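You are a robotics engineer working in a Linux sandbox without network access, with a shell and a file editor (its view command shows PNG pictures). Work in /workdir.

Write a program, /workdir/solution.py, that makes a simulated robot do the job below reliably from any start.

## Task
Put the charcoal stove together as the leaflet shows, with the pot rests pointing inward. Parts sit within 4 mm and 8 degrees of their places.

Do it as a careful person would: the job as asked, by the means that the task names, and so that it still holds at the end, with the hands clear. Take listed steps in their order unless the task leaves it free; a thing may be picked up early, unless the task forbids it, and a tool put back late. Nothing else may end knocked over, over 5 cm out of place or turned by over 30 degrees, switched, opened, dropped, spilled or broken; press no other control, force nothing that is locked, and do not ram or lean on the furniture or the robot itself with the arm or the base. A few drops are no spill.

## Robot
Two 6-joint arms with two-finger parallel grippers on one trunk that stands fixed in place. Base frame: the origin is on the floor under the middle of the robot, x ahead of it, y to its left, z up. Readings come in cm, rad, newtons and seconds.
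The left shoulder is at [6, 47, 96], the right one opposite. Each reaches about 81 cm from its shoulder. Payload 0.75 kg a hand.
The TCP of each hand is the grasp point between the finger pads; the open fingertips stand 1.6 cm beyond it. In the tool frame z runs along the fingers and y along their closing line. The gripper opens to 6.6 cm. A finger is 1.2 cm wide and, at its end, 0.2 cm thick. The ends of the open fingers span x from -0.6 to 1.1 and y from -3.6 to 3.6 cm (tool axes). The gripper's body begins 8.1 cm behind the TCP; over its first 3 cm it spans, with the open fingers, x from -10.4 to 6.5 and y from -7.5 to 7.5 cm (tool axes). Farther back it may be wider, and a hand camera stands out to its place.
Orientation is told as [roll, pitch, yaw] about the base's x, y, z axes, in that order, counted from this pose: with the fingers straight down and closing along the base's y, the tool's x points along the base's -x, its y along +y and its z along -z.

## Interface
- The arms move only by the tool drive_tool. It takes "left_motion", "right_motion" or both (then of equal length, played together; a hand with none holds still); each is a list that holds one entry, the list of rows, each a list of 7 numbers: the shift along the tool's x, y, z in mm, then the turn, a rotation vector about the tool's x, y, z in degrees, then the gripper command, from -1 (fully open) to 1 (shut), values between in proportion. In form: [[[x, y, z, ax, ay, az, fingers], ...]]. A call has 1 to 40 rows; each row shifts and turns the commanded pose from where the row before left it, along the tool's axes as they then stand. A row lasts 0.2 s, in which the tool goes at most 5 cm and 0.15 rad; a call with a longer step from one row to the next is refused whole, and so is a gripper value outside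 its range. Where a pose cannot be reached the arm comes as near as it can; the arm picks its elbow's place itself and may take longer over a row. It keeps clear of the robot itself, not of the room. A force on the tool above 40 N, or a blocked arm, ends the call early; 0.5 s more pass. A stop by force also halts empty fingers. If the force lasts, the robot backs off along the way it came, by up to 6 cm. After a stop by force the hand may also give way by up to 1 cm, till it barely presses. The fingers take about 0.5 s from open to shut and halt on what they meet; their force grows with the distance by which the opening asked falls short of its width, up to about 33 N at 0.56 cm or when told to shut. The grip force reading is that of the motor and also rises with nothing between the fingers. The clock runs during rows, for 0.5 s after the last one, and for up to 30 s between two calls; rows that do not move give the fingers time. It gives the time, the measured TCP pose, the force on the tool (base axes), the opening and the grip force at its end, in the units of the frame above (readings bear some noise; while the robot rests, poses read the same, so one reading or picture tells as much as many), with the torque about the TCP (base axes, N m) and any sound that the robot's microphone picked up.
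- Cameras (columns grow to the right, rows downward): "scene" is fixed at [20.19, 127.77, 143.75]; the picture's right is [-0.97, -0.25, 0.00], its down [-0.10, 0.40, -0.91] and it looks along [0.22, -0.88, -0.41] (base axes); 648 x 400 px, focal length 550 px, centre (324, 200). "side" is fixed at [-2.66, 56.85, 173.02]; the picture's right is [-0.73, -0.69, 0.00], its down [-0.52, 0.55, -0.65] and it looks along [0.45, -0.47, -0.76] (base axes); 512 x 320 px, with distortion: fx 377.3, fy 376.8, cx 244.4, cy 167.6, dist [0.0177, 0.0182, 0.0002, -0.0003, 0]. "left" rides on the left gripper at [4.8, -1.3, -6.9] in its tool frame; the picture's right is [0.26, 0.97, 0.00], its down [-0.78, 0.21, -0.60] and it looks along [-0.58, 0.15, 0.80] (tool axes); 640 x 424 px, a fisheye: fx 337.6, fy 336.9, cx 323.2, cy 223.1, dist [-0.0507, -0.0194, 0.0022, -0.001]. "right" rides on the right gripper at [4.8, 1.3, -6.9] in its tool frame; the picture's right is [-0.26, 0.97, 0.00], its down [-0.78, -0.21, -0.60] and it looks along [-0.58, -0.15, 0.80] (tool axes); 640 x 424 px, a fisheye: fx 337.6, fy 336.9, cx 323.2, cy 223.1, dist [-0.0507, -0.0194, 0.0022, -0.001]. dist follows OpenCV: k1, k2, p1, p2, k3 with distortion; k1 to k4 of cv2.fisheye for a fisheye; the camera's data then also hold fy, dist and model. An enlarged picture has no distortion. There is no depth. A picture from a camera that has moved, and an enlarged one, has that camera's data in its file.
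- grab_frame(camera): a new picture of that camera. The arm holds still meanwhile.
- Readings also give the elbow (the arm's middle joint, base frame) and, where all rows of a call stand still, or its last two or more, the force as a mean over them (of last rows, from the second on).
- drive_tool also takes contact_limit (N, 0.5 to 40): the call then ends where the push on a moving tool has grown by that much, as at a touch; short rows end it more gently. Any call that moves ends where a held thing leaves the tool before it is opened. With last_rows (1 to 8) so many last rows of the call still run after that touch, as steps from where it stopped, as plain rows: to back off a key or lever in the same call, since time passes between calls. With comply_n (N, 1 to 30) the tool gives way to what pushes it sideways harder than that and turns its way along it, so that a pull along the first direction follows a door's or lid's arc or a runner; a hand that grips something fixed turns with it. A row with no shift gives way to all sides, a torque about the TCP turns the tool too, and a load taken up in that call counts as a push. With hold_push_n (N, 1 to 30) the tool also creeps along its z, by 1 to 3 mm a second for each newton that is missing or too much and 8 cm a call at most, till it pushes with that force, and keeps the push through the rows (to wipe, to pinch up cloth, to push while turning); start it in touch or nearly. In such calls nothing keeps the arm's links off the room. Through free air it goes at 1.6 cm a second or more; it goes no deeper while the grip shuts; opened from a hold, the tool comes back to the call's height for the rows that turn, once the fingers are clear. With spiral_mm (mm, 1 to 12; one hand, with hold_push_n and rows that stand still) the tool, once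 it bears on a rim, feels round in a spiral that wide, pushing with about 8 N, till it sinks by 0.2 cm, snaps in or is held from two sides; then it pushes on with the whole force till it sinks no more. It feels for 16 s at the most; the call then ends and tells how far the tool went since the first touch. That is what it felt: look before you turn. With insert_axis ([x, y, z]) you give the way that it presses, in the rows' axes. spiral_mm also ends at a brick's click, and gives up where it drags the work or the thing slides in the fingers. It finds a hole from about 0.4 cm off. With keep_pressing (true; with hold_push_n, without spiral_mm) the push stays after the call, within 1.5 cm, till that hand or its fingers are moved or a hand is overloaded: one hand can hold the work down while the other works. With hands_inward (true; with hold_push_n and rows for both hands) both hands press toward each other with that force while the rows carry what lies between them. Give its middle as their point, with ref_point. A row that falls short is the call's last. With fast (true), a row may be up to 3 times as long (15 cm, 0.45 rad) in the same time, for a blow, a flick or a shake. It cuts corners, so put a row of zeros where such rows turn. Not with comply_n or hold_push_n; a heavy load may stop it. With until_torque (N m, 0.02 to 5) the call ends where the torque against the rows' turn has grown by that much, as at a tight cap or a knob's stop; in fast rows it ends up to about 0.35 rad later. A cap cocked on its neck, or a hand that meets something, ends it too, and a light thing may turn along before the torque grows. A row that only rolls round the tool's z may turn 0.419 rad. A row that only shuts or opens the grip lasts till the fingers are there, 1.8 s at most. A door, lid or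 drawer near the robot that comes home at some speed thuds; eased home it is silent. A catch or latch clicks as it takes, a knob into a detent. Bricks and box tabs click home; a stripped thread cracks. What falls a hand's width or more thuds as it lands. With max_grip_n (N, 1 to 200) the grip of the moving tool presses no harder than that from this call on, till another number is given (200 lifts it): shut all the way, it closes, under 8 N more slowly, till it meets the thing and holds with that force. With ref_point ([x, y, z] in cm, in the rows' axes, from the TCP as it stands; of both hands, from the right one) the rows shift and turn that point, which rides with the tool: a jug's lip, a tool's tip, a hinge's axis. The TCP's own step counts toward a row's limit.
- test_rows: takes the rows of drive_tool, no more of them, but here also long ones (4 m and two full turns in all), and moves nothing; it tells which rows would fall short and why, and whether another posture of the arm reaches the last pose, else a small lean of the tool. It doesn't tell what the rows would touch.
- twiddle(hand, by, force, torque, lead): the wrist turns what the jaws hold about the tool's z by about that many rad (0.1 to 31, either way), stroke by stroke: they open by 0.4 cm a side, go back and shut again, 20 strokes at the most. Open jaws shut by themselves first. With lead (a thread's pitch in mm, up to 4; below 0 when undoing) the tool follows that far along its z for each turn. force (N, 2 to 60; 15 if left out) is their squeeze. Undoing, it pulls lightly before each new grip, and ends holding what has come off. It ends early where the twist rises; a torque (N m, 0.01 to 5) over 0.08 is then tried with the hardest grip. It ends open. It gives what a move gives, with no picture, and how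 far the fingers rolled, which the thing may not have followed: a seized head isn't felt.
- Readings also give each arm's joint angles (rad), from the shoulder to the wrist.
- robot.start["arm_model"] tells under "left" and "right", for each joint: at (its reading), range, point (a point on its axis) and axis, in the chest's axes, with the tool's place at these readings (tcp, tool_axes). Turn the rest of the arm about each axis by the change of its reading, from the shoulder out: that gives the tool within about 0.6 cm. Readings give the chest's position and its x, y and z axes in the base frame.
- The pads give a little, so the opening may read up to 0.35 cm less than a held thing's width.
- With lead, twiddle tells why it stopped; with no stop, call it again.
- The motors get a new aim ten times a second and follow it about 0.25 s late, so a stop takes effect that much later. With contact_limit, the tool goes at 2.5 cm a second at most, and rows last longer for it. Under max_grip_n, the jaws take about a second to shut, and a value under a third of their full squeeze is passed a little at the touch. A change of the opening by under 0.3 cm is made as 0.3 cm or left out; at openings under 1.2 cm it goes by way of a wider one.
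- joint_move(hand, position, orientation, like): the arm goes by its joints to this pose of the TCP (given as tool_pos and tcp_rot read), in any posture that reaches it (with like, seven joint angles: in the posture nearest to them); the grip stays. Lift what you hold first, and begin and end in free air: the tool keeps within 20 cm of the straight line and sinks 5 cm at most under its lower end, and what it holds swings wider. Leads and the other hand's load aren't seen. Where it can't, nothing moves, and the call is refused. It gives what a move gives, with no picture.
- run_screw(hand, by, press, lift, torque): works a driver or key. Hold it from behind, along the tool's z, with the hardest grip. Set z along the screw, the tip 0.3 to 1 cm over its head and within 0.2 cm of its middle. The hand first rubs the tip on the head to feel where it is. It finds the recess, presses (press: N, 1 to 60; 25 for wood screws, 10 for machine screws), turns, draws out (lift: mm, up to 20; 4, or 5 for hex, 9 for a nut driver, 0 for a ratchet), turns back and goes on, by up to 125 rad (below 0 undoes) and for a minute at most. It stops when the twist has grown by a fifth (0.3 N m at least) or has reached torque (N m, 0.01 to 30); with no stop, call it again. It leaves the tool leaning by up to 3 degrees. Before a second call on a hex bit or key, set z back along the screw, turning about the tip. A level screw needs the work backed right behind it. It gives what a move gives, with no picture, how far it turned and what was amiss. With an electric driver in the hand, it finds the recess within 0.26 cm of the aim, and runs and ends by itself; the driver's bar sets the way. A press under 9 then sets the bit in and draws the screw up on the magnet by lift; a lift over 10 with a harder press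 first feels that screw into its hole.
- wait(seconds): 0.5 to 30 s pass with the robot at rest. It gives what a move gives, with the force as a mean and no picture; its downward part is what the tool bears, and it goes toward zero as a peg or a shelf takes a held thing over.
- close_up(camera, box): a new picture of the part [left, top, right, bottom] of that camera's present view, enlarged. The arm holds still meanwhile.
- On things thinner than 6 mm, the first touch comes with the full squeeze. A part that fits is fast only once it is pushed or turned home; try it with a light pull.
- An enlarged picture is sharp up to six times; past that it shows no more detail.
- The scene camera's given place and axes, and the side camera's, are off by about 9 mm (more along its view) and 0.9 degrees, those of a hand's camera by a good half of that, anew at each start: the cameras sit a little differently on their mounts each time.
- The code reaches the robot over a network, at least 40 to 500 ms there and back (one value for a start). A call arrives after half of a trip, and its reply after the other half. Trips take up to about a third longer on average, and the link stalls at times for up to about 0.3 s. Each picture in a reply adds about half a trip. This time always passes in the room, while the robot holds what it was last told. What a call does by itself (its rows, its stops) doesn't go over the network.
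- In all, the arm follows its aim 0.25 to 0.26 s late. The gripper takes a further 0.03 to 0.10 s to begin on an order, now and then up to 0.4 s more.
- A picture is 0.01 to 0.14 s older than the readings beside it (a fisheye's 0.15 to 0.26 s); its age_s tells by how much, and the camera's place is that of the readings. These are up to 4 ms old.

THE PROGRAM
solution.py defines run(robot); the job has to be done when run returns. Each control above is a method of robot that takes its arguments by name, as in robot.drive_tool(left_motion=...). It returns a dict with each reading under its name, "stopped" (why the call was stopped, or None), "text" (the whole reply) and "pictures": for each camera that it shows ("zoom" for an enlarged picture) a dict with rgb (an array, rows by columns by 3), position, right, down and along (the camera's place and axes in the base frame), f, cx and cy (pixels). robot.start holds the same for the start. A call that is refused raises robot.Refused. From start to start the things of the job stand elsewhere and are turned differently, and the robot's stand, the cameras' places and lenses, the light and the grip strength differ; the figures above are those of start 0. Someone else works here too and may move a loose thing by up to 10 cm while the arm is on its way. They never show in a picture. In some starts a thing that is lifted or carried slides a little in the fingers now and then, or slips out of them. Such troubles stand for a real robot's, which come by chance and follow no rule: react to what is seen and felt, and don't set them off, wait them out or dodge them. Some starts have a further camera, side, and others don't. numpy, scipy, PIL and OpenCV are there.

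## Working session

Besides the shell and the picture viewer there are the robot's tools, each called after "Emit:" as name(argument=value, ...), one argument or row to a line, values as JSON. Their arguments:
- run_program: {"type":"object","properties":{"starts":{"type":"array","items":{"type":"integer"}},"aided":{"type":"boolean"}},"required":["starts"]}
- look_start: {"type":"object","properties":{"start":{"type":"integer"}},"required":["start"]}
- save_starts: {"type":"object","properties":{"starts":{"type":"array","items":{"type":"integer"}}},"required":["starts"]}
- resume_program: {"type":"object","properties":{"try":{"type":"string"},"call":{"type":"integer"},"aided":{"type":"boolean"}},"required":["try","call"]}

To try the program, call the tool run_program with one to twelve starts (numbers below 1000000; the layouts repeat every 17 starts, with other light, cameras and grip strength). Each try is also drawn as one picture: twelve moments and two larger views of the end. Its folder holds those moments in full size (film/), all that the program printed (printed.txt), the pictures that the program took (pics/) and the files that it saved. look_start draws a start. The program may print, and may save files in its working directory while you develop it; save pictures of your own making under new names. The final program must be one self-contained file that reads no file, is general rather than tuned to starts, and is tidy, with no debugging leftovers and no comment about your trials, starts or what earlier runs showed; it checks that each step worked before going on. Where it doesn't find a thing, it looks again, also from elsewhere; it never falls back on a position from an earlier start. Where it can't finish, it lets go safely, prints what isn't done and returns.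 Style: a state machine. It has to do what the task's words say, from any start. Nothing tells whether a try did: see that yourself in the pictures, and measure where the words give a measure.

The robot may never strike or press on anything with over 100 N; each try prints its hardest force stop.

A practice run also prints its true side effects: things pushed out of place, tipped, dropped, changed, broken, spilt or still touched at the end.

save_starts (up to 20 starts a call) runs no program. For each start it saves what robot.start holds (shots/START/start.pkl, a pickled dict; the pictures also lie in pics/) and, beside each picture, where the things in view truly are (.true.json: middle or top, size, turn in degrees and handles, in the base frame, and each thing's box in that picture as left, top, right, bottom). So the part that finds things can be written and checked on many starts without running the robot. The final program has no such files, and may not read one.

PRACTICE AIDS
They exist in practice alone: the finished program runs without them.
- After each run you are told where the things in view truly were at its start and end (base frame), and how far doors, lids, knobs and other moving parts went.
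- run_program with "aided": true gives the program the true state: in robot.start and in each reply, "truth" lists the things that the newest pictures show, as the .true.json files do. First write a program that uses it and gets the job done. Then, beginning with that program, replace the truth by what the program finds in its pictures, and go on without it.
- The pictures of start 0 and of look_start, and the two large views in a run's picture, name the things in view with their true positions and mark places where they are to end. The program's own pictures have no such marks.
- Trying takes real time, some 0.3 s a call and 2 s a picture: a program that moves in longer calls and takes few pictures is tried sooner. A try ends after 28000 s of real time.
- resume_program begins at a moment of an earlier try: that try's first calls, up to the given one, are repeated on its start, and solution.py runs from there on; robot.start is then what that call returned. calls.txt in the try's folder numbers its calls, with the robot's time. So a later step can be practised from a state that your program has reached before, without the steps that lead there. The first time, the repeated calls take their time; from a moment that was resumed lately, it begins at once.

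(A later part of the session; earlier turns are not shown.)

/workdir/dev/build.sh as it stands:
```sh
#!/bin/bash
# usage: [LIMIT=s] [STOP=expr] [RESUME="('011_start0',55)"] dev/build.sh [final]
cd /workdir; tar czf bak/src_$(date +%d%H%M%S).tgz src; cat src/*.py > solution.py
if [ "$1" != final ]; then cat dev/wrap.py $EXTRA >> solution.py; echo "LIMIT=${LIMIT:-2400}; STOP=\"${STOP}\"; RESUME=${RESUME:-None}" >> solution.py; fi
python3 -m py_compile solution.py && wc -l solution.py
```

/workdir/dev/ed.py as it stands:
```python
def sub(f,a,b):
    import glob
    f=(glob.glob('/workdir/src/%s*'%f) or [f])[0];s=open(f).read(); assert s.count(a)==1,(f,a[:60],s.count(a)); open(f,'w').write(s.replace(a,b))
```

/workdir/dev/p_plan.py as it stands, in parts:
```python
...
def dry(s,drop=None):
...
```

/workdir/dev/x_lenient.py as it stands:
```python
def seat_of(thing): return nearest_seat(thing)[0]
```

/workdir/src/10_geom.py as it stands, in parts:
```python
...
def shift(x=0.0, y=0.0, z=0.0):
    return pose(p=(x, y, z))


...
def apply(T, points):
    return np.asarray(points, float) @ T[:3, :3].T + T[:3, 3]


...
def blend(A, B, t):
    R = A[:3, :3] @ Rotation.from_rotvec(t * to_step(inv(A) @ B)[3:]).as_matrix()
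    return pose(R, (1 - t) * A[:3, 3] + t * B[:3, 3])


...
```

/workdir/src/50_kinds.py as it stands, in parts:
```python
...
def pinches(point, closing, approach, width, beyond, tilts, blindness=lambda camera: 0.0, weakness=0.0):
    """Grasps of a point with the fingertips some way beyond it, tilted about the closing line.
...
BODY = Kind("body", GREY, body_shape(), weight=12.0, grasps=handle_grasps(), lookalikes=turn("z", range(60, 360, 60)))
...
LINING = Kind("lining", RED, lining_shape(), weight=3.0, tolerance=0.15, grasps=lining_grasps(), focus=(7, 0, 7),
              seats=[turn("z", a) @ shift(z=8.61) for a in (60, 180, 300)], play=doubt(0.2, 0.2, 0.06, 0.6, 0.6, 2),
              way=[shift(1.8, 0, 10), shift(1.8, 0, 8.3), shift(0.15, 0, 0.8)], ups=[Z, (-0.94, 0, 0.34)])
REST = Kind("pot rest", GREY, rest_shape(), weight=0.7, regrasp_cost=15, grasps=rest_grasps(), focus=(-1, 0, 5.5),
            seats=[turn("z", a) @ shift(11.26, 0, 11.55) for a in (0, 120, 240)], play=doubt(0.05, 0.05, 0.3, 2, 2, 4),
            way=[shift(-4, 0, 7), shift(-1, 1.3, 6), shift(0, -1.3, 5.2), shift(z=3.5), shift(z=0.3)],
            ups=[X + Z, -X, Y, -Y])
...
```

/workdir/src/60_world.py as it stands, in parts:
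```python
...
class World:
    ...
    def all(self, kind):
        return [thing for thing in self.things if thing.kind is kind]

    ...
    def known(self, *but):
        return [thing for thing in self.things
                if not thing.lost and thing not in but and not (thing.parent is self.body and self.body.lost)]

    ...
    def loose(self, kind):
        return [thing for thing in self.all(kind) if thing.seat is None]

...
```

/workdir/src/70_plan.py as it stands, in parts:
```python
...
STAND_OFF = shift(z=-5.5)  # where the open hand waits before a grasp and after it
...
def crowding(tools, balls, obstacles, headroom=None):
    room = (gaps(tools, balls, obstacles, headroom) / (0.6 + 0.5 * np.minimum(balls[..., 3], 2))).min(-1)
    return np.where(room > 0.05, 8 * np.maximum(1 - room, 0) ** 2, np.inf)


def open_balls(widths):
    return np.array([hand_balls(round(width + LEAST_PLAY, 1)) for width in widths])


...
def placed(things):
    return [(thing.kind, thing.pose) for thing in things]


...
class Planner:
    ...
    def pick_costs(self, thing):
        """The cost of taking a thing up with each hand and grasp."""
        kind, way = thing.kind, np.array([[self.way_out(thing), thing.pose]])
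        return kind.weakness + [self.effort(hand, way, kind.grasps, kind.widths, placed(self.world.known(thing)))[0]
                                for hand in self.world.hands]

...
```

```bash
cd /workdir; cat src/60_world.py
```

```text
# ---------------------------------------------------------------- where things are

PINCH = shift(0.35, 0, 1)  # where the pads press, in the tool's frame


class Belief:
    """One Kalman filter over the errors of all frames."""

    def __init__(self):
        self.frames, self.covariance = [], np.zeros((0, 0))

    def add(self, frame, spread):
        self.frames.append(frame)
        self.covariance = np.pad(self.covariance, (0, 6))
        self.covariance[-6:, -6:] = spread
        return slice(len(self.covariance) - 6, len(self.covariance))

    def correct(self, frame, viewpoint, seen, noise):
        """Takes in that one frame was seen to have this pose in another."""
        made = np.zeros(len(self.covariance))
        for _ in range(3):
            expected, slope = frame.seen_from(viewpoint)
            shared = self.covariance @ slope.T
            gain = shared @ inv(slope @ shared + noise)
            changes = gain @ (to_step(inv(expected) @ seen) + slope @ made) - made
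            made += changes
            for one, change in zip(self.frames, changes.reshape(-1, 6)):
                one.nudge(change)
        self.covariance -= gain @ shared.T
        self.covariance = (self.covariance + self.covariance.T) / 2


class Frame:
    """An uncertain pose within a parent frame."""

    def __init__(self, belief, parent, local, spread):
        self.belief, self.parent, self.local = belief, parent, local
        self.slots = belief.add(self, spread)

    @property
    def pose(self):
        return self.parent.pose @ self.local if self.parent else self.local

    def slope(self):
        """How the filter's errors move this frame, in its own axes."""
        slope = np.zeros((6, len(self.belief.covariance)))
        slope[:, self.slots] = np.eye(6)
        return slope + adjoint(inv(self.local)) @ self.parent.slope() if self.parent else slope

    def nudge(self, step):
        self.local = self.local @ to_pose(step)

    def seen_from(self, frame):
        T = inv(frame.pose) @ self.pose
        return T, self.slope() - adjoint(inv(T)) @ frame.slope()

    def loosen(self, spread):
        self.belief.covariance[self.slots, self.slots] += spread

    def fade(self, kept, spread):
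        self.belief.covariance[self.slots] *= kept
        self.belief.covariance[:, self.slots] *= kept
        self.loosen((1 - kept ** 2) * spread)

    def put(self, parent, local, spread):
        self.parent, self.local = parent, local
        self.fade(0, spread)

    def hand_to(self, parent):
        local, slope = self.seen_from(parent)
        change = np.eye(len(self.belief.covariance))
        change[self.slots] = slope
        self.belief.covariance = change @ self.belief.covariance @ change.T
        self.parent, self.local = parent, local


class Wrist(Frame):
    """The tool as the joints' readings give it, each with an offset that is learnt."""

    def __init__(self, belief, arm):
        super().__init__(belief, None, None, np.diag([0.02, 0.02, 0.02, 0.05, 0.05, 0.06]) ** 2)
        self.arm, self.offsets = arm, np.zeros(6)

    @property
    def pose(self):
        return self.arm.tool(self.arm.q + self.offsets)

    def slope(self):
        return adjoint(pose(self.pose[:3, :3].T)) @ self.arm.jacobian(self.arm.q + self.offsets) @ super().slope()

    def nudge(self, step):
        self.offsets = self.offsets + step


class Hand(Frame):
    """The tool where it truly is, with its camera."""
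    SLACK = doubt(0.12, 0.3)

    def __init__(self, belief, arm):
        super().__init__(belief, Wrist(belief, arm), np.eye(4), self.SLACK)
        self.arm, self.name = arm, arm.name
        self.camera = Frame(belief, self, np.eye(4), doubt(0.45, 0.5))
        self.wood, self.calibrated = None, False

    def catch_up(self):
        kept = np.exp(-0.01 - self.arm.travel / 0.8)
        self.local, self.arm.travel = to_pose(kept * to_step(self.local)), 0.0
        self.fade(kept, self.SLACK)

    def joints(self, T):
        return self.arm.joints(T @ inv(self.local)) - self.parent.offsets

    def tool(self, q):
        return self.arm.tool(q + self.parent.offsets) @ self.local


class Thing(Frame):
    """It is lost until it has been found; seat tells which of its kind's seats it has been seen in."""

    def __init__(self, kind, parent):
        super().__init__(parent.belief, parent, shift(50), np.zeros((6, 6)))
        self.kind, self.seat, self.fittings, self.setbacks = kind, None, 0, 0
        self.lost, self.doubtful, self.strayed = True, False, False

    @property
    def middle(self):
        return apply(self.pose, self.kind.middle)

    def leeway(self):
        """How it may have slid, in the fingers or where it lies."""
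        if isinstance(self.parent, Hand):
            return carried(inv(self.local) @ PINCH, doubt(0.35, 0.08, 0.35, 2.5, 10, 2.5))
        if self.parent.parent:
            return upright_doubt(self.kind, self.pose, 0.3, 4)
        return upright_doubt(self.kind, self.pose, 0.8, 0.8, 0.02, 0.2, 0.2, 6)


def upright_doubt(kind, T, *sizes):
    """A covariance about a thing's middle, in the room's axes, told in the thing's own frame."""
    return carried(pose(T[:3, :3].T, kind.middle), doubt(*sizes))


SURE = 0.58  # the merit from which a find counts
DECK_EDGE = (17.8, 83.5)  # x and z of the front edge of the deck that the arms stand on


class World:
    """Keeps track of the hands and the things by looking."""
    MATCH_NOISE = doubt(0.015, 0.3)
    SEARCHED = np.mgrid[19:82:1.5, -66:75:1.5, 0:1].reshape(3, -1).T

    def __init__(self, robot, arms):
        self.robot, self.belief = robot, Belief()
        self.hands = [Hand(self.belief, arm) for arm in arms]
        self.bench = Frame(self.belief, None, shift(z=75), doubt(0, 0, 1.5, 0, 0, 0))
        self.things = [Thing(kind, self.bench) for kind in LAID_OUT]
        self.fence, self.off_bench, self.on_bench = np.array([[1.0, 0, -62]]), None, None

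    def all(self, kind):
        return [thing for thing in self.things if thing.kind is kind]

    @property
    def body(self):
        return self.things[0]

    def known(self, *but):
        return [thing for thing in self.things
                if not thing.lost and thing not in but and not (thing.parent is self.body and self.body.lost)]

    def other(self, hand):
        return self.hands[hand is self.hands[0]]

    def loose(self, kind):
        return [thing for thing in self.all(kind) if thing.seat is None]

    def free_seats(self, kind):
        return sorted(set(range(len(kind.seats))) - {thing.seat for thing in self.all(kind)})

    def niches(self, thing):
        """The poses in the body and in a stand that a thing may have slid into."""
        kind = thing.kind
        poses = [self.body.pose @ seat @ T for seat in kind.seats for T in (shift(), kind.way[-1])]
        poses += [stand.pose @ T for rack in RACKS if rack.part is kind for stand in self.all(rack.stand)
                  for T in rack.places]
        return [T for T in poses if all(norm(apply(T, kind.middle) - other.middle) > 1 for other in self.known(thing))]

    def locked(self, thing):
        """Whether a part in the body is kept there by a later one."""
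        return any(other.seat is not None for other in self.all(LOCKED_BY.get(thing.kind)))

    def held(self, hand):
        return next((thing for thing in self.known() if thing.parent is hand), None)

    def chart(self, views):
        """Notes where the bench is bare, and draws a fence round that, the robot and the things."""
        spots, votes, benches = apply(self.bench.pose, self.SEARCHED), 0, []
        for hand, q, view in views:
            back = inv(hand.tool(q) @ hand.camera.local)
            benches.append((view, back @ self.bench.pose))
            shown = view.shows(apply(back, spots), apply(back @ hand.camera.pose, self.screens(hand)))
            votes += shown * np.where(view.read(view.colours, view.project(apply(back, spots))) == WOOD, 1, -1)
        things = np.concatenate([apply(thing.pose, thing.kind.points) for thing in self.known()])[:, :2]
        off = (votes <= 0) & (KDTree(things).query(spots[:, :2])[0] > 2.5)
        for outward, ends in ((-X, (-50 * Y, 50 * Y)), (Y, (32 * X, 75 * X)), (-Y, (32 * X, 75 * X))):
            least = max(thing.middle @ outward for thing in self.known()) + 3
            off |= self.SEARCHED @ outward > bench_edge(benches, np.linspace(*ends, 100), outward, least)
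        self.off_bench = self.SEARCHED[off]
        handy = self.SEARCHED[(abs(self.SEARCHED - (46, 3, 0)) < (16, 58, 1)).all(1)]
        self.on_bench = handy[KDTree(self.off_bench).query(handy)[0] > 6]
        shoulders = [hand.arm.shoulder[:2] for hand in self.hands]
        self.fence = ConvexHull(np.r_[things, self.on_bench[:, :2], shoulders]).equations

    def headroom(self, points):
        """How clear points are of the bench, the robot's trunk and whatever may stand beyond the fence."""
        beyond = (points[..., :2] @ self.fence[:, :2].T + self.fence[:, 2]).max(-1)
        floor = self.bench.local[2, 3] + np.clip(1.5 * (beyond - 3), 0, 26)
        posts = [np.maximum(norm(offset[..., :2], axis=-1), offset[..., 2]) - 8
                 for offset in (points - hand.arm.shoulder for hand in self.hands)]
        return np.min([points[..., 2] - floor, (points[..., ::2] - DECK_EDGE).max(-1), *posts], axis=0)

    def picture(self, hand):
        return self.robot.grab_frame(camera=hand.name)["pictures"][hand.name]

    def calibrate(self, hand):
        """Finds how the camera sits by the open fingers, and the colour of the bench below."""
        view = View(self.picture(hand))
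        guess = inv(view.pose) @ hand.arm.read_pose
        match = best_match(view, fingers_shape(FULLY_OPEN), guess, carried(inv(guess), doubt(0.5, 0.5)),
                           np.zeros((0, 3, 3)), 6)
        hand.camera.put(hand, inv(match.pose), carried(match.pose, doubt(0.02, 0.4)))
        view.cover(apply(match.pose, fingers_shape(FULLY_OPEN).triangles), 4)
        ahead = self.SEARCHED[(abs(self.SEARCHED - (48, 0, 0)) < (14, 55, 1)).all(1)]
        hand.wood = view.commonest_chroma(apply(inv(view.pose) @ self.bench.pose, ahead))
        hand.calibrated = match.score > 0.7

    def view(self, hand):
        hand.catch_up()
        view = View(self.picture(hand), hand.wood)
        view.cover(apply(inv(hand.camera.local), fingers_shape(round(hand.arm.opening, 1)).triangles), 4)
        return view

    def screens(self, hand, *but):
        back = inv(hand.camera.pose)
        return np.concatenate([np.zeros((0, 3, 3))] + [apply(back @ thing.pose, thing.kind.shape.triangles)
                                                       for thing in self.known(*but)])

    def look(self, hand, things):
        """Takes a picture; tells of each thing whether it was seen where it should be, or None if out of sight."""
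        view = self.view(hand)
        return [self.measure(hand, view, thing) for thing in things]

    def measure(self, hand, view, thing):
        guess, slope = thing.seen_from(hand.camera)
        screens = self.screens(hand, thing)
        trace = Trace(view, thing.kind.shape, guess, screens, 300)
        if trace.length < 120:
            return None
        spread = slope @ self.belief.covariance @ slope.T + carried(shift(*trace.points.mean(0)), self.MATCH_NOISE)
        match = best_match(view, thing.kind.shape, guess, spread, screens)
        if match.worth < 0.65 or match.surprise > 15:
            moved = best_match(view, thing.kind.shape, guess, spread + thing.leeway(), screens, 5)
            if moved.worth > max(match.worth + (0.13 if thing.parent is hand else 0.07), 0.5):
                thing.loosen(thing.leeway())
                match = moved
        if match.worth < 0.45:
            return False if trace.length > max(300, 35 * thing.kind.radius) else None
        self.take_in(hand, thing, match)
        return True

    def find_swung(self, hand, view, thing):
        """Looks for a held thing that has swung far round in the fingers."""
        swings = PINCH @ turn("y", np.arange(-135, 136, 15)) @ inv(PINCH)
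        match = max((best_match(view, thing.kind.shape, guess, thing.leeway(), self.screens(hand, thing), 2)
                     for guess in inv(hand.camera.local) @ swings @ thing.local),
                    key=lambda match: match.worth * (match.length > 300))
        found = match.worth > 0.65 and match.length > 300
        if found:
            thing.put(hand, hand.camera.local @ match.pose, thing.leeway())
            self.take_in(hand, thing, match)
        return found

    def take_in(self, hand, thing, match):
        about_middle = functools.partial(carried, shift(*match.middle))
        spread = inv(match.information + inv(about_middle(doubt(3, 20))))
        self.belief.correct(thing, hand.camera, match.pose @ to_pose(spread @ match.gradient),
                            2 * spread + about_middle(self.MATCH_NOISE))

    def unexplained(self, hand, view, kind, screens, alike):
        """The pixels of a thing's colour that the known things alike don't account for, and those that tell nothing.

        Patches much too wide for the thing count as the room behind the bench.
        """
        eye = inv(self.bench.pose) @ hand.camera.pose
        falls = -view.rays(np.indices(view.size).T) @ eye[2, :3]
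        girth = np.median(kind.high - kind.low) * view.focal[0] * np.maximum(falls, 0.05) / eye[2, 3]
        known = view.shadow(screens, 1)
        patches = ndimage.label(ndimage.binary_opening((view.colours == WOOD) | known, iterations=2) & ~view.covered)[0]
        bare = (np.bincount(patches.ravel())[patches] > 1500) & (patches > 0)
        blind = view.covered | view.shadow(alike, 1) | (clearance(clearance(bare) > girth) < girth)
        return (view.colours == kind.colour) & ~blind, blind

    def guesses(self, hand, view, kind, screens, spots):
        """Poses on the bench at which the thing would lie on its colour, with little of that colour around it."""
        mask, blind = self.unexplained(hand, view, kind, screens, screens)
        near = clearance(mask)
        inside, around = np.where(blind, 0.45, np.exp(-near / 6)), np.where(blind, 0.3, mask)
        bench = inv(hand.camera.pose) @ self.bench.pose
        middles = apply(bench, spots + kind.middle * Z)
        pixels, size = view.project(middles), view.focal[0] * kind.radius / norm(middles, axis=1)
        spots = spots[(view.read(near, pixels) < 0.4 * size) & ~view.read(view.covered, pixels)]
        origins, found = apply(bench, spots)[:, None], []
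        for lie in turn("z", np.arange(0, 360 // len(kind.twins), 15)) @ kind.lies[0]:
            T = pose(bench[:3, :3]) @ lie
            points, normals = origins + apply(T, kind.skin[::3]), kind.skin_normals[::3] @ T[:3, :3].T
            centres = points.mean(1, keepdims=True)
            outward = np.cross(unit(centres), np.cross(points - centres + normals, unit(centres)))
            weights = dot(outward, outward)
            fit = (view.read(inside, view.project(points)).mean(1) - 0.8 / weights.sum(1)
                   * dot(weights, view.read(around, view.project(points + 2 * unit(outward)))))
            for _ in range(min(3, len(fit))):
                best = spots[fit.argmax()]
                found.append((fit.max(), shift(*best) @ lie))
                fit[norm(spots - best, axis=1) < kind.radius] = -1
        found.sort(key=lambda guess: -guess[0])
        return [T for fit, T in found[:14] if fit > max(0.35, found[0][0] - 0.25)]

    def find(self, hand, view, thing, spots):
        """Looks for an upright thing at spots on the bench; gives the merit, the match and its pose there."""
        bench, slope = self.bench.seen_from(hand.camera)
        kind, screens, eye = thing.kind, self.screens(hand, thing), inv(bench)[:3, 3]

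        def tried(local):
            guess = bench @ local
            spread = (upright_doubt(kind, local, 10, 10, 0.05, 0.3, 0.3, 8)
                      + carried(inv(local), slope @ self.belief.covariance @ slope.T))
            sideways = view.flow(guess, kind.middle[None])[1][0] * norm(apply(guess, kind.middle)) / view.focal[0]
            spread = inv(inv(spread) + sideways.T @ sideways / 1.3 ** 2)
            for start in likely_poses(view, kind.shape, guess, spread, screens, 1):
                match = Match(view, kind.shape, start, guess, 2 * spread, screens)
                if match.length > 150:
                    shown = view.shows(apply(match.pose, kind.skin), screens).mean()
                    yield (merit(view, kind, match, screens) * min(1, 0.4 + shown), match,
                           laid_flat(kind, inv(bench) @ match.pose, local, eye))

        found = [one for local in self.guesses(hand, view, kind, screens, spots) for one in tried(local)]
        if found:
            best = max(found, key=first)[2]
            found += [one for other in kind.lookalikes for one in tried(best @ other)]
        return max(found, key=first, default=(0.0, None, None))

    def settle(self, hand, thing, match, local):
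        """Takes in that a thing was found on the bench."""
        thing.put(self.bench, local, upright_doubt(thing.kind, local, 20, 20, 0.03, 0.2, 0.2, 45))
        thing.lost = False
        self.take_in(hand, thing, match)

    def regain(self, thing, T):
        """Takes in that a lost part was found at a pose."""
        points = apply(inv(self.body.pose) @ T, thing.kind.points)
        parent = self.body if norm(points.mean(0)[:2]) < 14 and points[:, 2].min() > 1.7 else self.bench
        thing.put(parent, inv(parent.pose) @ T, upright_doubt(thing.kind, T, 0.3, 0.3, 0.2, 2, 2, 3))
        thing.lost, thing.strayed = False, True

    def unpack(self, rack):
        """From here on a stand and the parts in it are things of their own."""
        kind, rack.kind = rack.kind, rack.kind.stand
        for place in kind.places:
            part = Thing(kind.part, rack)
            part.put(rack, place, upright_doubt(kind.part, place, 0.15, 3))
            part.lost = False
            self.things.append(part)


def bench_edge(views, line, outward, least):
    """How far outward of a line the bench ends: at the first long straight edge that the views agree on."""
    distances, total, seen = least + np.arange(0, 45, 0.5), 0, 0
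    lines = line + np.linspace(-3, 3, 9)[:, None, None] * np.linspace(-outward, outward, len(line))
    for view, bench in views:
        pixels = view.project(apply(bench, lines + distances[:, None, None, None] * outward))
        tone, shown = np.log(view.read(view.tone, pixels)), ~view.read(view.covered, pixels)
        contrast, shown = norm(tone[2:] - tone[:-2], axis=-1), shown[2:] & shown[:-2]
        strength = shown * contrast ** 2 / (contrast ** 2 + 0.12 ** 2)
        total += ndimage.maximum_filter1d(strength.sum(2).max(1), 3)
        seen += shown.sum(2).max(1)
    score = total / (seen + 50)
    return distances[1 + np.argmax(score > 0.82 * score.max())]


def merit(view, kind, match, screens):
    """A match's score, lessened where the thing would lie on the wrong colour."""
    points = apply(match.pose, kind.skin)
    seen = view.shows(points, np.r_[apply(match.pose, kind.shape.triangles), screens])
    right = (view.read(view.colour_gaps[kind.colour], view.project(points[seen])) < 2.5).sum()
    return match.score * min(1.0, (right + 2) / (0.8 * seen.sum() + 2)) - 0.003 * match.surprise


def laid_flat(kind, T, like, eye):
    """The pose nearest to T, as seen from the eye, in which the thing lies on the bench as it does in another."""
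    level = turn("z", yaw_of(T @ inv(like))) @ like
    here, seen = apply(level, kind.middle), apply(T, kind.middle)
    return shift(*(eye + (seen - eye) * (here[2] - eye[2]) / (seen[2] - eye[2]) - here)) @ level


def nearest_seat(thing):
    """The seat that a thing in the body is nearest to, and the thing's pose in it."""
    kind = thing.kind
    return min(((seat, T @ twin) for seat, T in enumerate(kind.seats) for twin in kind.twins),
               key=lambda seat: norm(apply(seat[1] - thing.local, kind.points)))


def sits_at(thing, T, leniency=1):
    offset = apply(inv(T) @ thing.local, thing.kind.middle) - thing.kind.middle
    return abs(offset).max() < 0.33 * leniency and angle_between(T, thing.local) < 6 * leniency


def seat_of(thing, leniency=1):
    """The seat that a thing sits well in, if any."""
    if thing.lost or getattr(thing.parent, "kind", None) is not BODY:
        return None
    seat, T = nearest_seat(thing)
    return seat if sits_at(thing, T, leniency) else None


def in_mouth(pan):
    """Whether the pan, given in the body's frame, lies far enough in the mouth to be slid on."""
    return (abs((pan.local - PAN.seats[0])[:3, 3]) < (7, 1, 1)).all() and angle_between(pan.local, PAN.seats[0]) < 12
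```

```bash
cd /workdir; ls dev; cat dev/wrap.py; cat dev/p_plan.py; cat dev/judge.py; ls runs 2>/dev/null | tail -3; ls
```

```text
a_bias.py
a_err.py
a_err2.py
a_find.py
a_seat.py
a_stiff.py
a_vis.py
a_vis2.py
b_body.py
b_pan.py
b_parts.py
b_rest.py
b_shut.py
body1.pkl
body2.pkl
build.sh
bundle.py
closeups.py
cmp.py
d.sh
d_hunt.py
d_mask.py
d_set.py
drops.pkl
ed.py
err.pkl
f_body.py
f_body3.py
f_finger.py
f_parts.py
fingers.pkl
g_hold.py
geom_old.py
h_lib.py
hunts.pkl
judge.py
kin0.py
l_rel.py
lib.py
m_edge.py
m_ortho.py
mfit.py
mont.py
mount4.pkl
mv.py
p_drop.py
p_plan.py
p_st.py
p_top.py
py
s.sh
show.py
slides.py
surveys.pkl
t.py
v1.py
v2.py
v3.py
v4.py
v5.py
wrap.py
x_close.py
x_collect.py
x_drop.py
x_few.py
x_fine.py
x_lenient.py
x_pan.py
x_slip.py


# ================= dev wrapper
import os, time, pickle, threading, traceback
cv2.setNumThreads(1)
np.set_printoptions(precision=2, suppress=True, linewidth=200)
class Spy:
    def __init__(s, r, n=0): s.r, s.start, s.Refused, s.n, s.t, s.truth, s.last = r, r.start, r.Refused, n, 0, [], {}
    def __getattr__(s, name):
        def call(**k):
            rep = getattr(s.r, name)(**k); s.n += 1; s.t = rep.get('time', s.t)
            if name == 'grab_frame': s.truth = rep.pop('truth', []); s.pic = rep['pictures'][k['camera']]
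            else: s.last = rep
            if rep['stopped'] or 'as far as' in rep['text']:
                a = k.get('hand') or ('left' if 'left_motion' in k else 'right')
                LOG('!!', name, a, rep.get(a + '_tool_pos'), rep.get(a + '_joint angles'), rep['stopped'], [v for key, v in rep.items() if 'as far' in key])
            for key in rep:
                if 'sound' in key or 'heard' in key: LOG('!! sound', rep[key])
            return rep
        return call
_log = open('log.txt', 'w'); _rec = open('views.pkl', 'wb'); _mov = open('moves.pkl', 'wb'); _t0 = time.time()
def LOG(*a): print('%d %.0fs' % (SPY.n, SPY.t), *a, file=_log, flush=True)
def _st(T): s = to_step(T); return '[%.2f %.2f %.2f|%.1f %.1f %.1f]' % (*s[:3], *np.degrees(s[3:]))
def _mid(th, T): return _st(shift(*-th.kind.middle) @ T @ shift(*th.kind.middle))
def _patch(c, n):
    def deco(f):
        old = getattr(c, n); setattr(c, n, functools.wraps(old)(lambda *a, **k: f(old, *a, **k)))
    return deco
_merits = []; _best = best_match
def best_match(*a): m = _best(*a); _merits.append(m.worth); return m
_off = off_course
def off_course(*a): r = _off(*a); LOG('   off beside %.2f short %.2f' % r); return r
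def _snap(W, h, tag): pickle.dump((SPY.n, tag, h.name, h.arm.opening, h.camera.local, h.pose, [(x.kind.name, isinstance(x.kind, Rack), x.seen_from(h.camera)[0]) for x in W.known()]), _rec); _rec.flush()
@_patch(World, 'view')
def _(old, W, h):
    v = old(W, h); pickle.dump((SPY.n, 'pic', {**SPY.pic, 'rgb': cv2.imencode('.jpg', v.rgb, [cv2.IMWRITE_JPEG_QUALITY, 96, cv2.IMWRITE_JPEG_SAMPLING_FACTOR, cv2.IMWRITE_JPEG_SAMPLING_FACTOR_444])[1]}, h.wood, SPY.truth), _rec); _snap(W, h, 'before'); return v
@_patch(World, 'measure')
def _(old, W, h, v, x, *a):
    _merits.clear(); A = x.seen_from(h.camera)[0]; r = old(W, h, v, x, *a); _snap(W, h, 'after')
    if r is not None or x.kind is BODY or x.parent is h: LOG('   see', h.name[0], x.kind.name, r, np.array(_merits), _mid(x, inv(A) @ x.seen_from(h.camera)[0]), 'grip' + _st(shift(-.35, 0, -1) @ x.local @ JOB.plan.grasp @ shift(.35, 0, 1)) if x.parent is h else '')
    return r
@_patch(World, 'find')
def _(old, W, h, v, x, *a):
    r = old(W, h, v, x, *a)
    if r[0] > .4: LOG('   find', h.name[0], x.kind.name, '%.2f' % r[0], apply(r[2], x.kind.middle), round(yaw_of(r[2])), round(tilt_of(r[2])))
    return r
@_patch(Hunt, 'finds')
def _(old, H):
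    r = old(H); LOG('HUNT', H.kind.name, H.point.round(), H.reach, *['%.1f%s@%s/%.0f' % (w, M.round(2), apply(T, H.kind.middle).round(1), tilt_of(T)) for w, M, T in r[:2]]); return r
@_patch(World, 'calibrate')
def _(old, W, h): _merits.clear(); old(W, h); LOG('CALIB', h.name, h.calibrated, np.array(_merits))
@_patch(World, 'settle')
def _(old, W, h, *a): old(W, h, *a); _snap(W, h, 'after')
@_patch(Rig, 'move')
def _(old, R, routes, *a, **k):
    pre = {arm: (arm.q.copy(), arm.lag.copy()) for arm in routes}; old(R, routes, *a, **k)
    for arm, q in routes.items(): pickle.dump((SPY.n, arm.name, *pre[arm], np.atleast_2d(q)[-1], arm.joints(arm.command), arm.q, arm.heading, arm.load, a, SPY.last[arm.name + '_ft_force'], SPY.last[arm.name + '_ft_torque']), _mov); _mov.flush()
    for arm, q in routes.items(): LOG('  move', arm.name[0], arm.read_pose[:3, 3].round(1), 'err', (arm.read_pose - arm.tool(np.atleast_2d(q)[-1]))[:3, 3], 'F', np.round(SPY.last[arm.name + '_ft_force']))
@_patch(Rig, 'set_fingers')
def _(old, R, o, *a): old(R, o, *a); LOG('  fingers', [(a.name[0], round(float(v), 2), a.opening, SPY.last[a.name + '_gripper_force']) for a, v in o.items()])
def _state(old, J):
    W = J.world; p = J.plan
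    J.rig.robot = W.robot = J.mishaps = None
    class P(pickle.Pickler):
        def persistent_id(s, o):
            if isinstance(o, Kind): return 'LAID_OUT[%d]' % LAID_OUT.index(o) if isinstance(o, Rack) else [n for n, k in globals().items() if k is o][0]
            if isinstance(o, type) and globals().get(o.__name__) is o: return o.__name__
            if isinstance(o, Exception): return 'None'
    with open('state_%d.pkl' % SPY.n, 'ab') as f: P(f).dump((old.__name__, J.__dict__))
    J.rig.robot = W.robot = SPY; J.mishaps = Trouble, SPY.Refused
    LOG('STATE', old.__name__, '(%.0f real %.0f cpu)' % (time.time() - _t0, time.process_time()), *((p.thing.kind.name, p.hand.name, 'to', 'body' if p.base is W.body else 'BENCH', apply(p.way[-1], p.thing.kind.middle).round(), 'cost %.1f' % p.cost, 'at', p.thing.middle.round(1), 'tilt %.0f' % (180 - tilt_of(p.thing.pose @ p.grasp)), p.grasp[:3, 3].round(1)) if old.__name__ == 'pick' else ()))
    if STOP and eval(STOP, globals(), dict(state=old.__name__, J=J, W=W, p=p)): return None
    dd = [x for x in W.things if x.doubtful or old.__name__ == 'review']
    try: r = old(J)
    except J.mishaps as e: LOG('TROUBLE', e); raise
    if old.__name__ in ('check', 'review'):
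        for x in dd:
            if x.parent is W.body: LOG(old.__name__.upper(), x.kind.name, x.seat, _mid(x, inv(nearest_seat(x)[1]) @ x.local))
    if old.__name__ in ('survey', 'move_body'): LOG('WORLD %.2f' % W.bench.pose[2, 3], *['%s(%.1f %.1f %.0f)' % (x.kind.name[:5], *x.middle[:2], yaw_of(x.pose)) for x in W.known()])
    return r
for _n in 'survey choose shove pick put slide_pan check move_body review recover'.split(): _patch(Job, _n)(_state)
def run(robot):
    global SPY, JOB
    dog = threading.Timer(LIMIT, lambda: (print('WATCHDOG', flush=True), os._exit(3))); dog.daemon = True; dog.start()
    SPY = Spy(robot, RESUME[1] if RESUME else 0); JOB = Job(SPY)
    if RESUME:
        class U(pickle.Unpickler):
            def persistent_load(s, i): return eval(i)
        name, d = U(open('/workdir/runs/%s/state_%d.pkl' % RESUME, 'rb')).load()
        JOB.__dict__.update(d); JOB.rig.robot = JOB.world.robot = SPY; JOB.mishaps = Trouble, SPY.Refused; Job.survey = getattr(Job, name)
    try: JOB.run()
    except Exception: traceback.print_exc(-4); LOG('CRASH', traceback.format_exc())
    LOG('END (%.0f real %.0f cpu)' % (time.time() - _t0, time.process_time())); dog.cancel()
import os;os.environ['OPENBLAS_NUM_THREADS']='1'
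from lib import *
def true_world(s):
    class R: start=pickle.load(open(f'/workdir/shots/{s}/start.pkl','rb'))
    rig=Rig(R);W=World(R,rig.arms);W.bench.local=shift(z=74);W.things=[]
    def add(k,T): x=Thing(k,W.bench);x.local=T;x.lost=False;W.things.insert(0 if k is BODY else 99,x)
    tr=truth(s)
    for t in tr:
        n=t['name'];P=shift(*t['centre'][:2]);y=t.get('yaw',t.get('turn',t.get('yaw_deg',0)))
        if n=='stove body': add(BODY,P@shift(.5))
        if n=='clay lining': add(LINING,P@turn('z',y)@shift(-6.8))
        if n=='cast grate': add(GRATE,P@turn('z',y+90))
        if n=='ash pan': add(PAN,P@turn('z',y+90))
        if n=='air shutter': add(SHUTTER,P@shift(z=1.2));add(SHUTTER_STAND,P)
        if n=='pot rest': add(REST,P@shift(2.6,0,1.17))
    add(REST_STAND,shift(*np.mean([x.local[:2,3] for x in W.all(REST)],0)))
    S=W.SEARCHED;W.off_bench=S[(S[:,0]<W.body.pose[0,3]-32.5)|(S[:,0]>70)&(S[:,1]<0)]
    H=S[(abs(S-(46,3,0))<(16,58,1)).all(1)];W.on_bench=H[KDTree(W.off_bench).query(H)[0]>6]
    W.fence=ConvexHull(np.r_[W.on_bench[:,:2],footprint(placed(W.known())),[h.arm.shoulder[:2] for h in W.hands]]).equations
    return W
def shuffle(W,seed):
    r=np.random.default_rng(seed)
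    for x in W.things:
        if x.kind in (LINING,GRATE,PAN):
            for _ in range(300):
                T=shift(*x.middle[:2]+r.normal(size=2)*5)@turn('z',r.uniform(0,360))@x.kind.lies[0]
                p=apply(T,x.kind.points)[:,:2];m=p.mean(0)
                if KDTree(footprint(placed(W.known(x)))).query(p)[0].min()>2 and W.body.pose[0,3]-23<m[0]<70 and m[1]<55 and (m[1]>10 or m[0]<64) and min(norm(m-(6,47)),norm(m-(6,-47)))<66: x.local=T;break
def dry(s,drop=None):
    W=true_world(s%17)
    if s>16: shuffle(W,s)
    W.fence=ConvexHull(np.r_[W.on_bench[:,:2],footprint(placed(W.known())),[h.arm.shoulder[:2] for h in W.hands]]).equations
    W.robot.Refused=KeyError;J=Job(W.robot);J.world=J.planner.world=W;out=[];t=time.time()
    for _ in range(26):
        st=J.choose()
        if st==J.review: break
        if st is None: out.append('FAIL'+str([(x.kind.name,x.middle.round()[:2].tolist(),round(yaw_of(x.pose))) for k in LEAFLET for x in W.loose(k)][:1]));break
        if st==J.move_body: way=J.body_way;hc=handle_holds(J.planner,way)[0];W.body.local=shift(z=-74)@way[-1];J.body_placed=True;J.body_way=None;out.append('B(%.0f,%.0f,%.0f)%.0f'%(*way[-1][:2,3],yaw_of(way[-1]),hc));continue
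        if st==J.shove: p=J.plan;p.thing.local=blend(p.thing.local,p.way[0],.7);out.append("SHOVE%.0f"%p.cost);continue
        p=J.plan;x=p.thing;out.append(f"{x.kind.name.split()[-1][0]}{p.hand.name[0].upper()}{p.cost:.0f}"+('' if p.base is W.body else '*(%.0f,%.0f%s)'%(*apply(p.way[-1],x.kind.middle)[:2],' %d'%norm(x.kind.lies[:,2,:3]-p.way[-1][2,:3],axis=1).argmin())))
        if drop and drop(W,x,out): continue
        x.parent,x.local=p.base,p.way[-1]
        if drop and x.strayed and p.base is W.body: break
        if p.base is W.body: x.seat,x.local=nearest_seat(x)
    else: out.append('LOOP')
    print(s,*out,'%.0fs'%(time.time()-t),flush=True);return J
if __name__=='__main__':
    for s in map(int,sys.argv[1:]): dry(s)
"""judge.py run... : true seat errors (aided runs), with my last estimate beside them (body frame)"""
from lib import *
SE={'ash pan':[(-7.4,0,3.4,-90)],'air shutter':[(-12.5,0,5.9,-90)],'cast grate':[(0,0,9.25,-90)],
 'clay lining':[(6.6*np.cos(rad(a)),6.6*np.sin(rad(a)),12.4,a) for a in (60,180,300)],'pot rest':[(8.65*np.cos(rad(a)),8.65*np.sin(rad(a)),14.7,a) for a in (0,120,240)]}
def last_truth(R,upto=1e9):
    for k in sorted(R,reverse=True):
        if k<=upto and 'pic' in R[k] and any(t['name']=='stove body' for t in R[k]['pic'][2]): return k,R[k]['pic'][2]
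def report(tr):
    b=[t for t in tr if t['name']=='stove body'][0];B=shift(*b['centre'][:2],74)@turn('z',b['yaw']+90)@shift(.5);out=[]
    for t in tr:
        p=apply(inv(B),t['centre'])
        if t['name'] in SE and norm(p[:2])<16:
            s=min(SE[t['name']],key=lambda s:norm(p-s[:3]));m=180 if t['name'] in('air shutter','cast grate') else 360
            out.append('%s%d(%.0f %.0f %.0f|%.0f %s)'%(t['name'].split()[1][0],SE[t['name']].index(s),*10*(p-s[:3])+0.01,(t['yaw']-b['yaw']-90-s[3]+m/2)%m-m/2,t['tilt']))
    return ' '.join(out).replace('-0','0')+' body tilt %s'%b['tilt']
if __name__=='__main__':
  for a in sys.argv[1:]:
    run,*n=a.split(':');R=records(run)
    for u in n or [1e9]: k,tr=last_truth(R,int(u));print(run,k,report(tr))
026_start31
026_start32
026_start33
__pycache__
bak
dev
pics
runs
shots
solution.py
src
start0
```

```bash
cd /workdir; cat dev/x_lenient.py dev/ed.py; cat > dev/t.py <<'E'
from ed import sub
sub('75','''        cost += crowding(way[0] @ grasps, open_balls(BODY.widths), placed(world.known()))
''','''        cost += np.max([crowding(way[0] @ grasps @ blend(shift(), STAND_OFF, t), open_balls(BODY.widths),
                                 placed(world.known())) for t in np.linspace(0, 1, 4)], axis=0)
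''')
sub('50','''        grasps += pinches(apply(wall, -7.1 * Z), across, up,''','''        if abs(offset) < 20:
            grasps += pinches(apply(wall, -0.45 * Z), across, -up, 1.62, 0.45, (-20, 0, 20), blindness, weakness + 6)
        grasps += pinches(apply(wall, -7.1 * Z), across, up,''')
sub('90','''        awkward = (urgent + strays + world.loose(kind))[0]
''','''        awkward = (urgent + strays + world.loose(kind))[0]
        if self.plan is None and seat_of(awkward, 3) is not None:
            awkward.fittings, awkward.doubtful = self.MOST_FITTINGS, True
            return self.check
''')
E
dev/py t.py; dev/build.sh; cat > dev/t.py <<'E'
from p_plan import *
for s in (0,3,7,12):
    J=dry(s);W=J.world
    for r in W.all(REST): r.lost=True
    for x in W.all(LINING):
        c=J.planner.pick_costs(x); k=np.unravel_index(c.argmin(),c.shape)
        print('   ',x.seat,c.min(1).round(1),LINING.weakness[k[1]].round(1),np.isfinite(c).sum())
E
dev/py t.py
```

```text
def seat_of(thing): return nearest_seat(thing)[0]
def sub(f,a,b):
    import glob
    f=(glob.glob('/workdir/src/%s*'%f) or [f])[0];s=open(f).read(); assert s.count(a)==1,(f,a[:60],s.count(a)); open(f,'w').write(s.replace(a,b))
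2465 solution.py
0 pR0 sR1 gL8*(37,20 0) B(38,-4,36)5 gL0 lL3 lL4 lL9 rR0 rR1 rR3 13s
    0 [7.7 6.3] 0.0 71
    1 [6.4 7.2] 0.0 81
    2 [ 7.7 10.9] 0.1 19
3 gL9*(40,18 0) pR1 sR1 B(36,-4,36)1 gL0 lL3 lL6 lL14*(44,30 0) lL7 rR0 rR1 rR2 14s
    1 [6.4 7.2] 0.0 84
    2 [7.7 9.5] 0.1 23
    0 [7.7 6.3] 0.0 71
7 gL9*(32,48 0) pR2 sR1 B(36,-2,36)1 gL0 lL3 lL4 lL7 rR0 rR2 rR3 8s
    1 [6.4 7.2] 0.0 85
    0 [8.9 6.3] 0.0 70
    2 [7.7 9.4] 0.1 21
12 pR1 sR1 B(36,-6,-45)1 gL1 lL3 lL5 lL8 rR0 rR0 rR1 12s
    2 [ 6.7 11.5] 0.1 57
    0 [8.2 7.8] 0.1 11
    1 [7.2 6.4] 0.0 88
```

```bash
cd /workdir; cat > dev/x_refit.py <<'E'
_seat_of = seat_of
def seat_of(thing, leniency=1):
    return None if thing.kind is LINING and thing.fittings == 1 else _seat_of(thing, leniency)
E
LIMIT=3600 EXTRA=dev/x_refit.py dev/build.sh
```

```text
2468 solution.py
```

Emit:
run_program(
  starts=[3,12],
  aided=true,
)

```text
start 3: the program ran to its end; ended at 1122 s after 608 calls; force stops 0; side effects: none; picture: runs/027_start3/film.png
truly, at the start (base frame, cm): ash pan middle [38.6, -24.8, 75.2], turned -88.0 degrees; air shutter middle [37.0, -40.0, 78.9], turned -90.0 degrees; cast grate middle [31.4, 0.7, 75.2], turned -154.0 degrees; clay lining middle [61.6, 21.3, 77.8], turned -65.0 degrees; clay lining middle [46.4, 32.2, 77.8], turned -176.0 degrees; clay lining middle [32.3, 27.2, 77.8], turned -33.0 degrees; pot rest middle [53.4, -29.0, 78.5], turned 0.0 degrees; pot rest middle [53.4, -35.0, 78.5], turned 0.0 degrees; pot rest middle [53.4, -41.0, 78.5], turned 0.0 degrees; stove body middle [53.5, -5.0, 81.3], turned -90.0 degrees
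truly, at the end (base frame, cm): ash pan middle [28.9, -0.8, 77.4], turned -126.0 degrees; air shutter middle [24.9, 2.2, 79.9], turned -125.0 degrees; cast grate middle [35.1, -5.0, 83.2], turned -125.0 degrees; clay lining middle [34.4, -11.4, 86.4], turned -95.0 degrees; clay lining middle [41.1, -2.3, 86.4], turned 23.0 degrees; clay lining middle [29.4, -1.3, 86.4], turned 148.0 degrees; pot rest middle [27.2, -8.6, 88.7], turned -155.0 degrees; pot rest middle [35.8, 3.6, 88.7], turned 85.0 degrees; pot rest middle [42.0, -10.0, 88.7], turned -35.0 degrees
Trouble: stopped in row 11 (right hand): the held thing left the tool; the commanded pose is now the measured one
Trouble: stopped in row 6 (left hand): the held thing left the tool; the commanded pose is now the measured one
The stove is put together.

start 12: the program ran to its end; ended at 906 s after 594 calls; force stops 0; side effects: none; picture: runs/027_start12/film.png
truly, at the start (base frame, cm): ash pan middle [32.6, -12.7, 75.2], turned 169.0 degrees; air shutter middle [37.0, -35.0, 78.9], turned -90.0 degrees; cast grate middle [32.3, 20.8, 75.2], turned 4.0 degrees; clay lining middle [55.1, 19.1, 77.8], turned -90.0 degrees; clay lining middle [65.3, 37.5, 77.8], turned 71.0 degrees; clay lining middle [44.9, 44.7, 77.8], turned -93.0 degrees; pot rest middle [53.4, -24.0, 78.5], turned 0.0 degrees; pot rest middle [53.4, -30.0, 78.5], turned 0.0 degrees; pot rest middle [53.4, -36.0, 78.5], turned 0.0 degrees; stove body middle [53.5, 0.0, 81.3], turned -90.0 degrees; stove leaflet middle [77.7, -25.8, 87.3], turned -89.0 degrees
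truly, at the end (base frame, cm): ash pan middle [29.7, -1.7, 77.4], turned -135.0 degrees; air shutter middle [26.2, 2.0, 79.9], turned -135.0 degrees; cast grate middle [35.1, -6.8, 83.2], turned -135.0 degrees; clay lining middle [33.5, -13.0, 86.4], turned -104.0 degrees; clay lining middle [41.5, -5.2, 86.4], turned 14.0 degrees; clay lining middle [30.3, -2.3, 86.4], turned 137.0 degrees; pot rest middle [26.8, -9.0, 88.7], turned -165.0 degrees; pot rest middle [41.2, -12.8, 88.7], turned -45.0 degrees; pot rest middle [37.3, 1.5, 88.7], turned 75.0 degrees
Trouble: stopped in row 6 (left hand): the held thing left the tool; the commanded pose is now the measured one
Trouble: the grate isn't where it was
Trouble: stopped in row 5 (right hand): the held thing left the tool; the commanded pose is now the measured one
The stove is put together.
```

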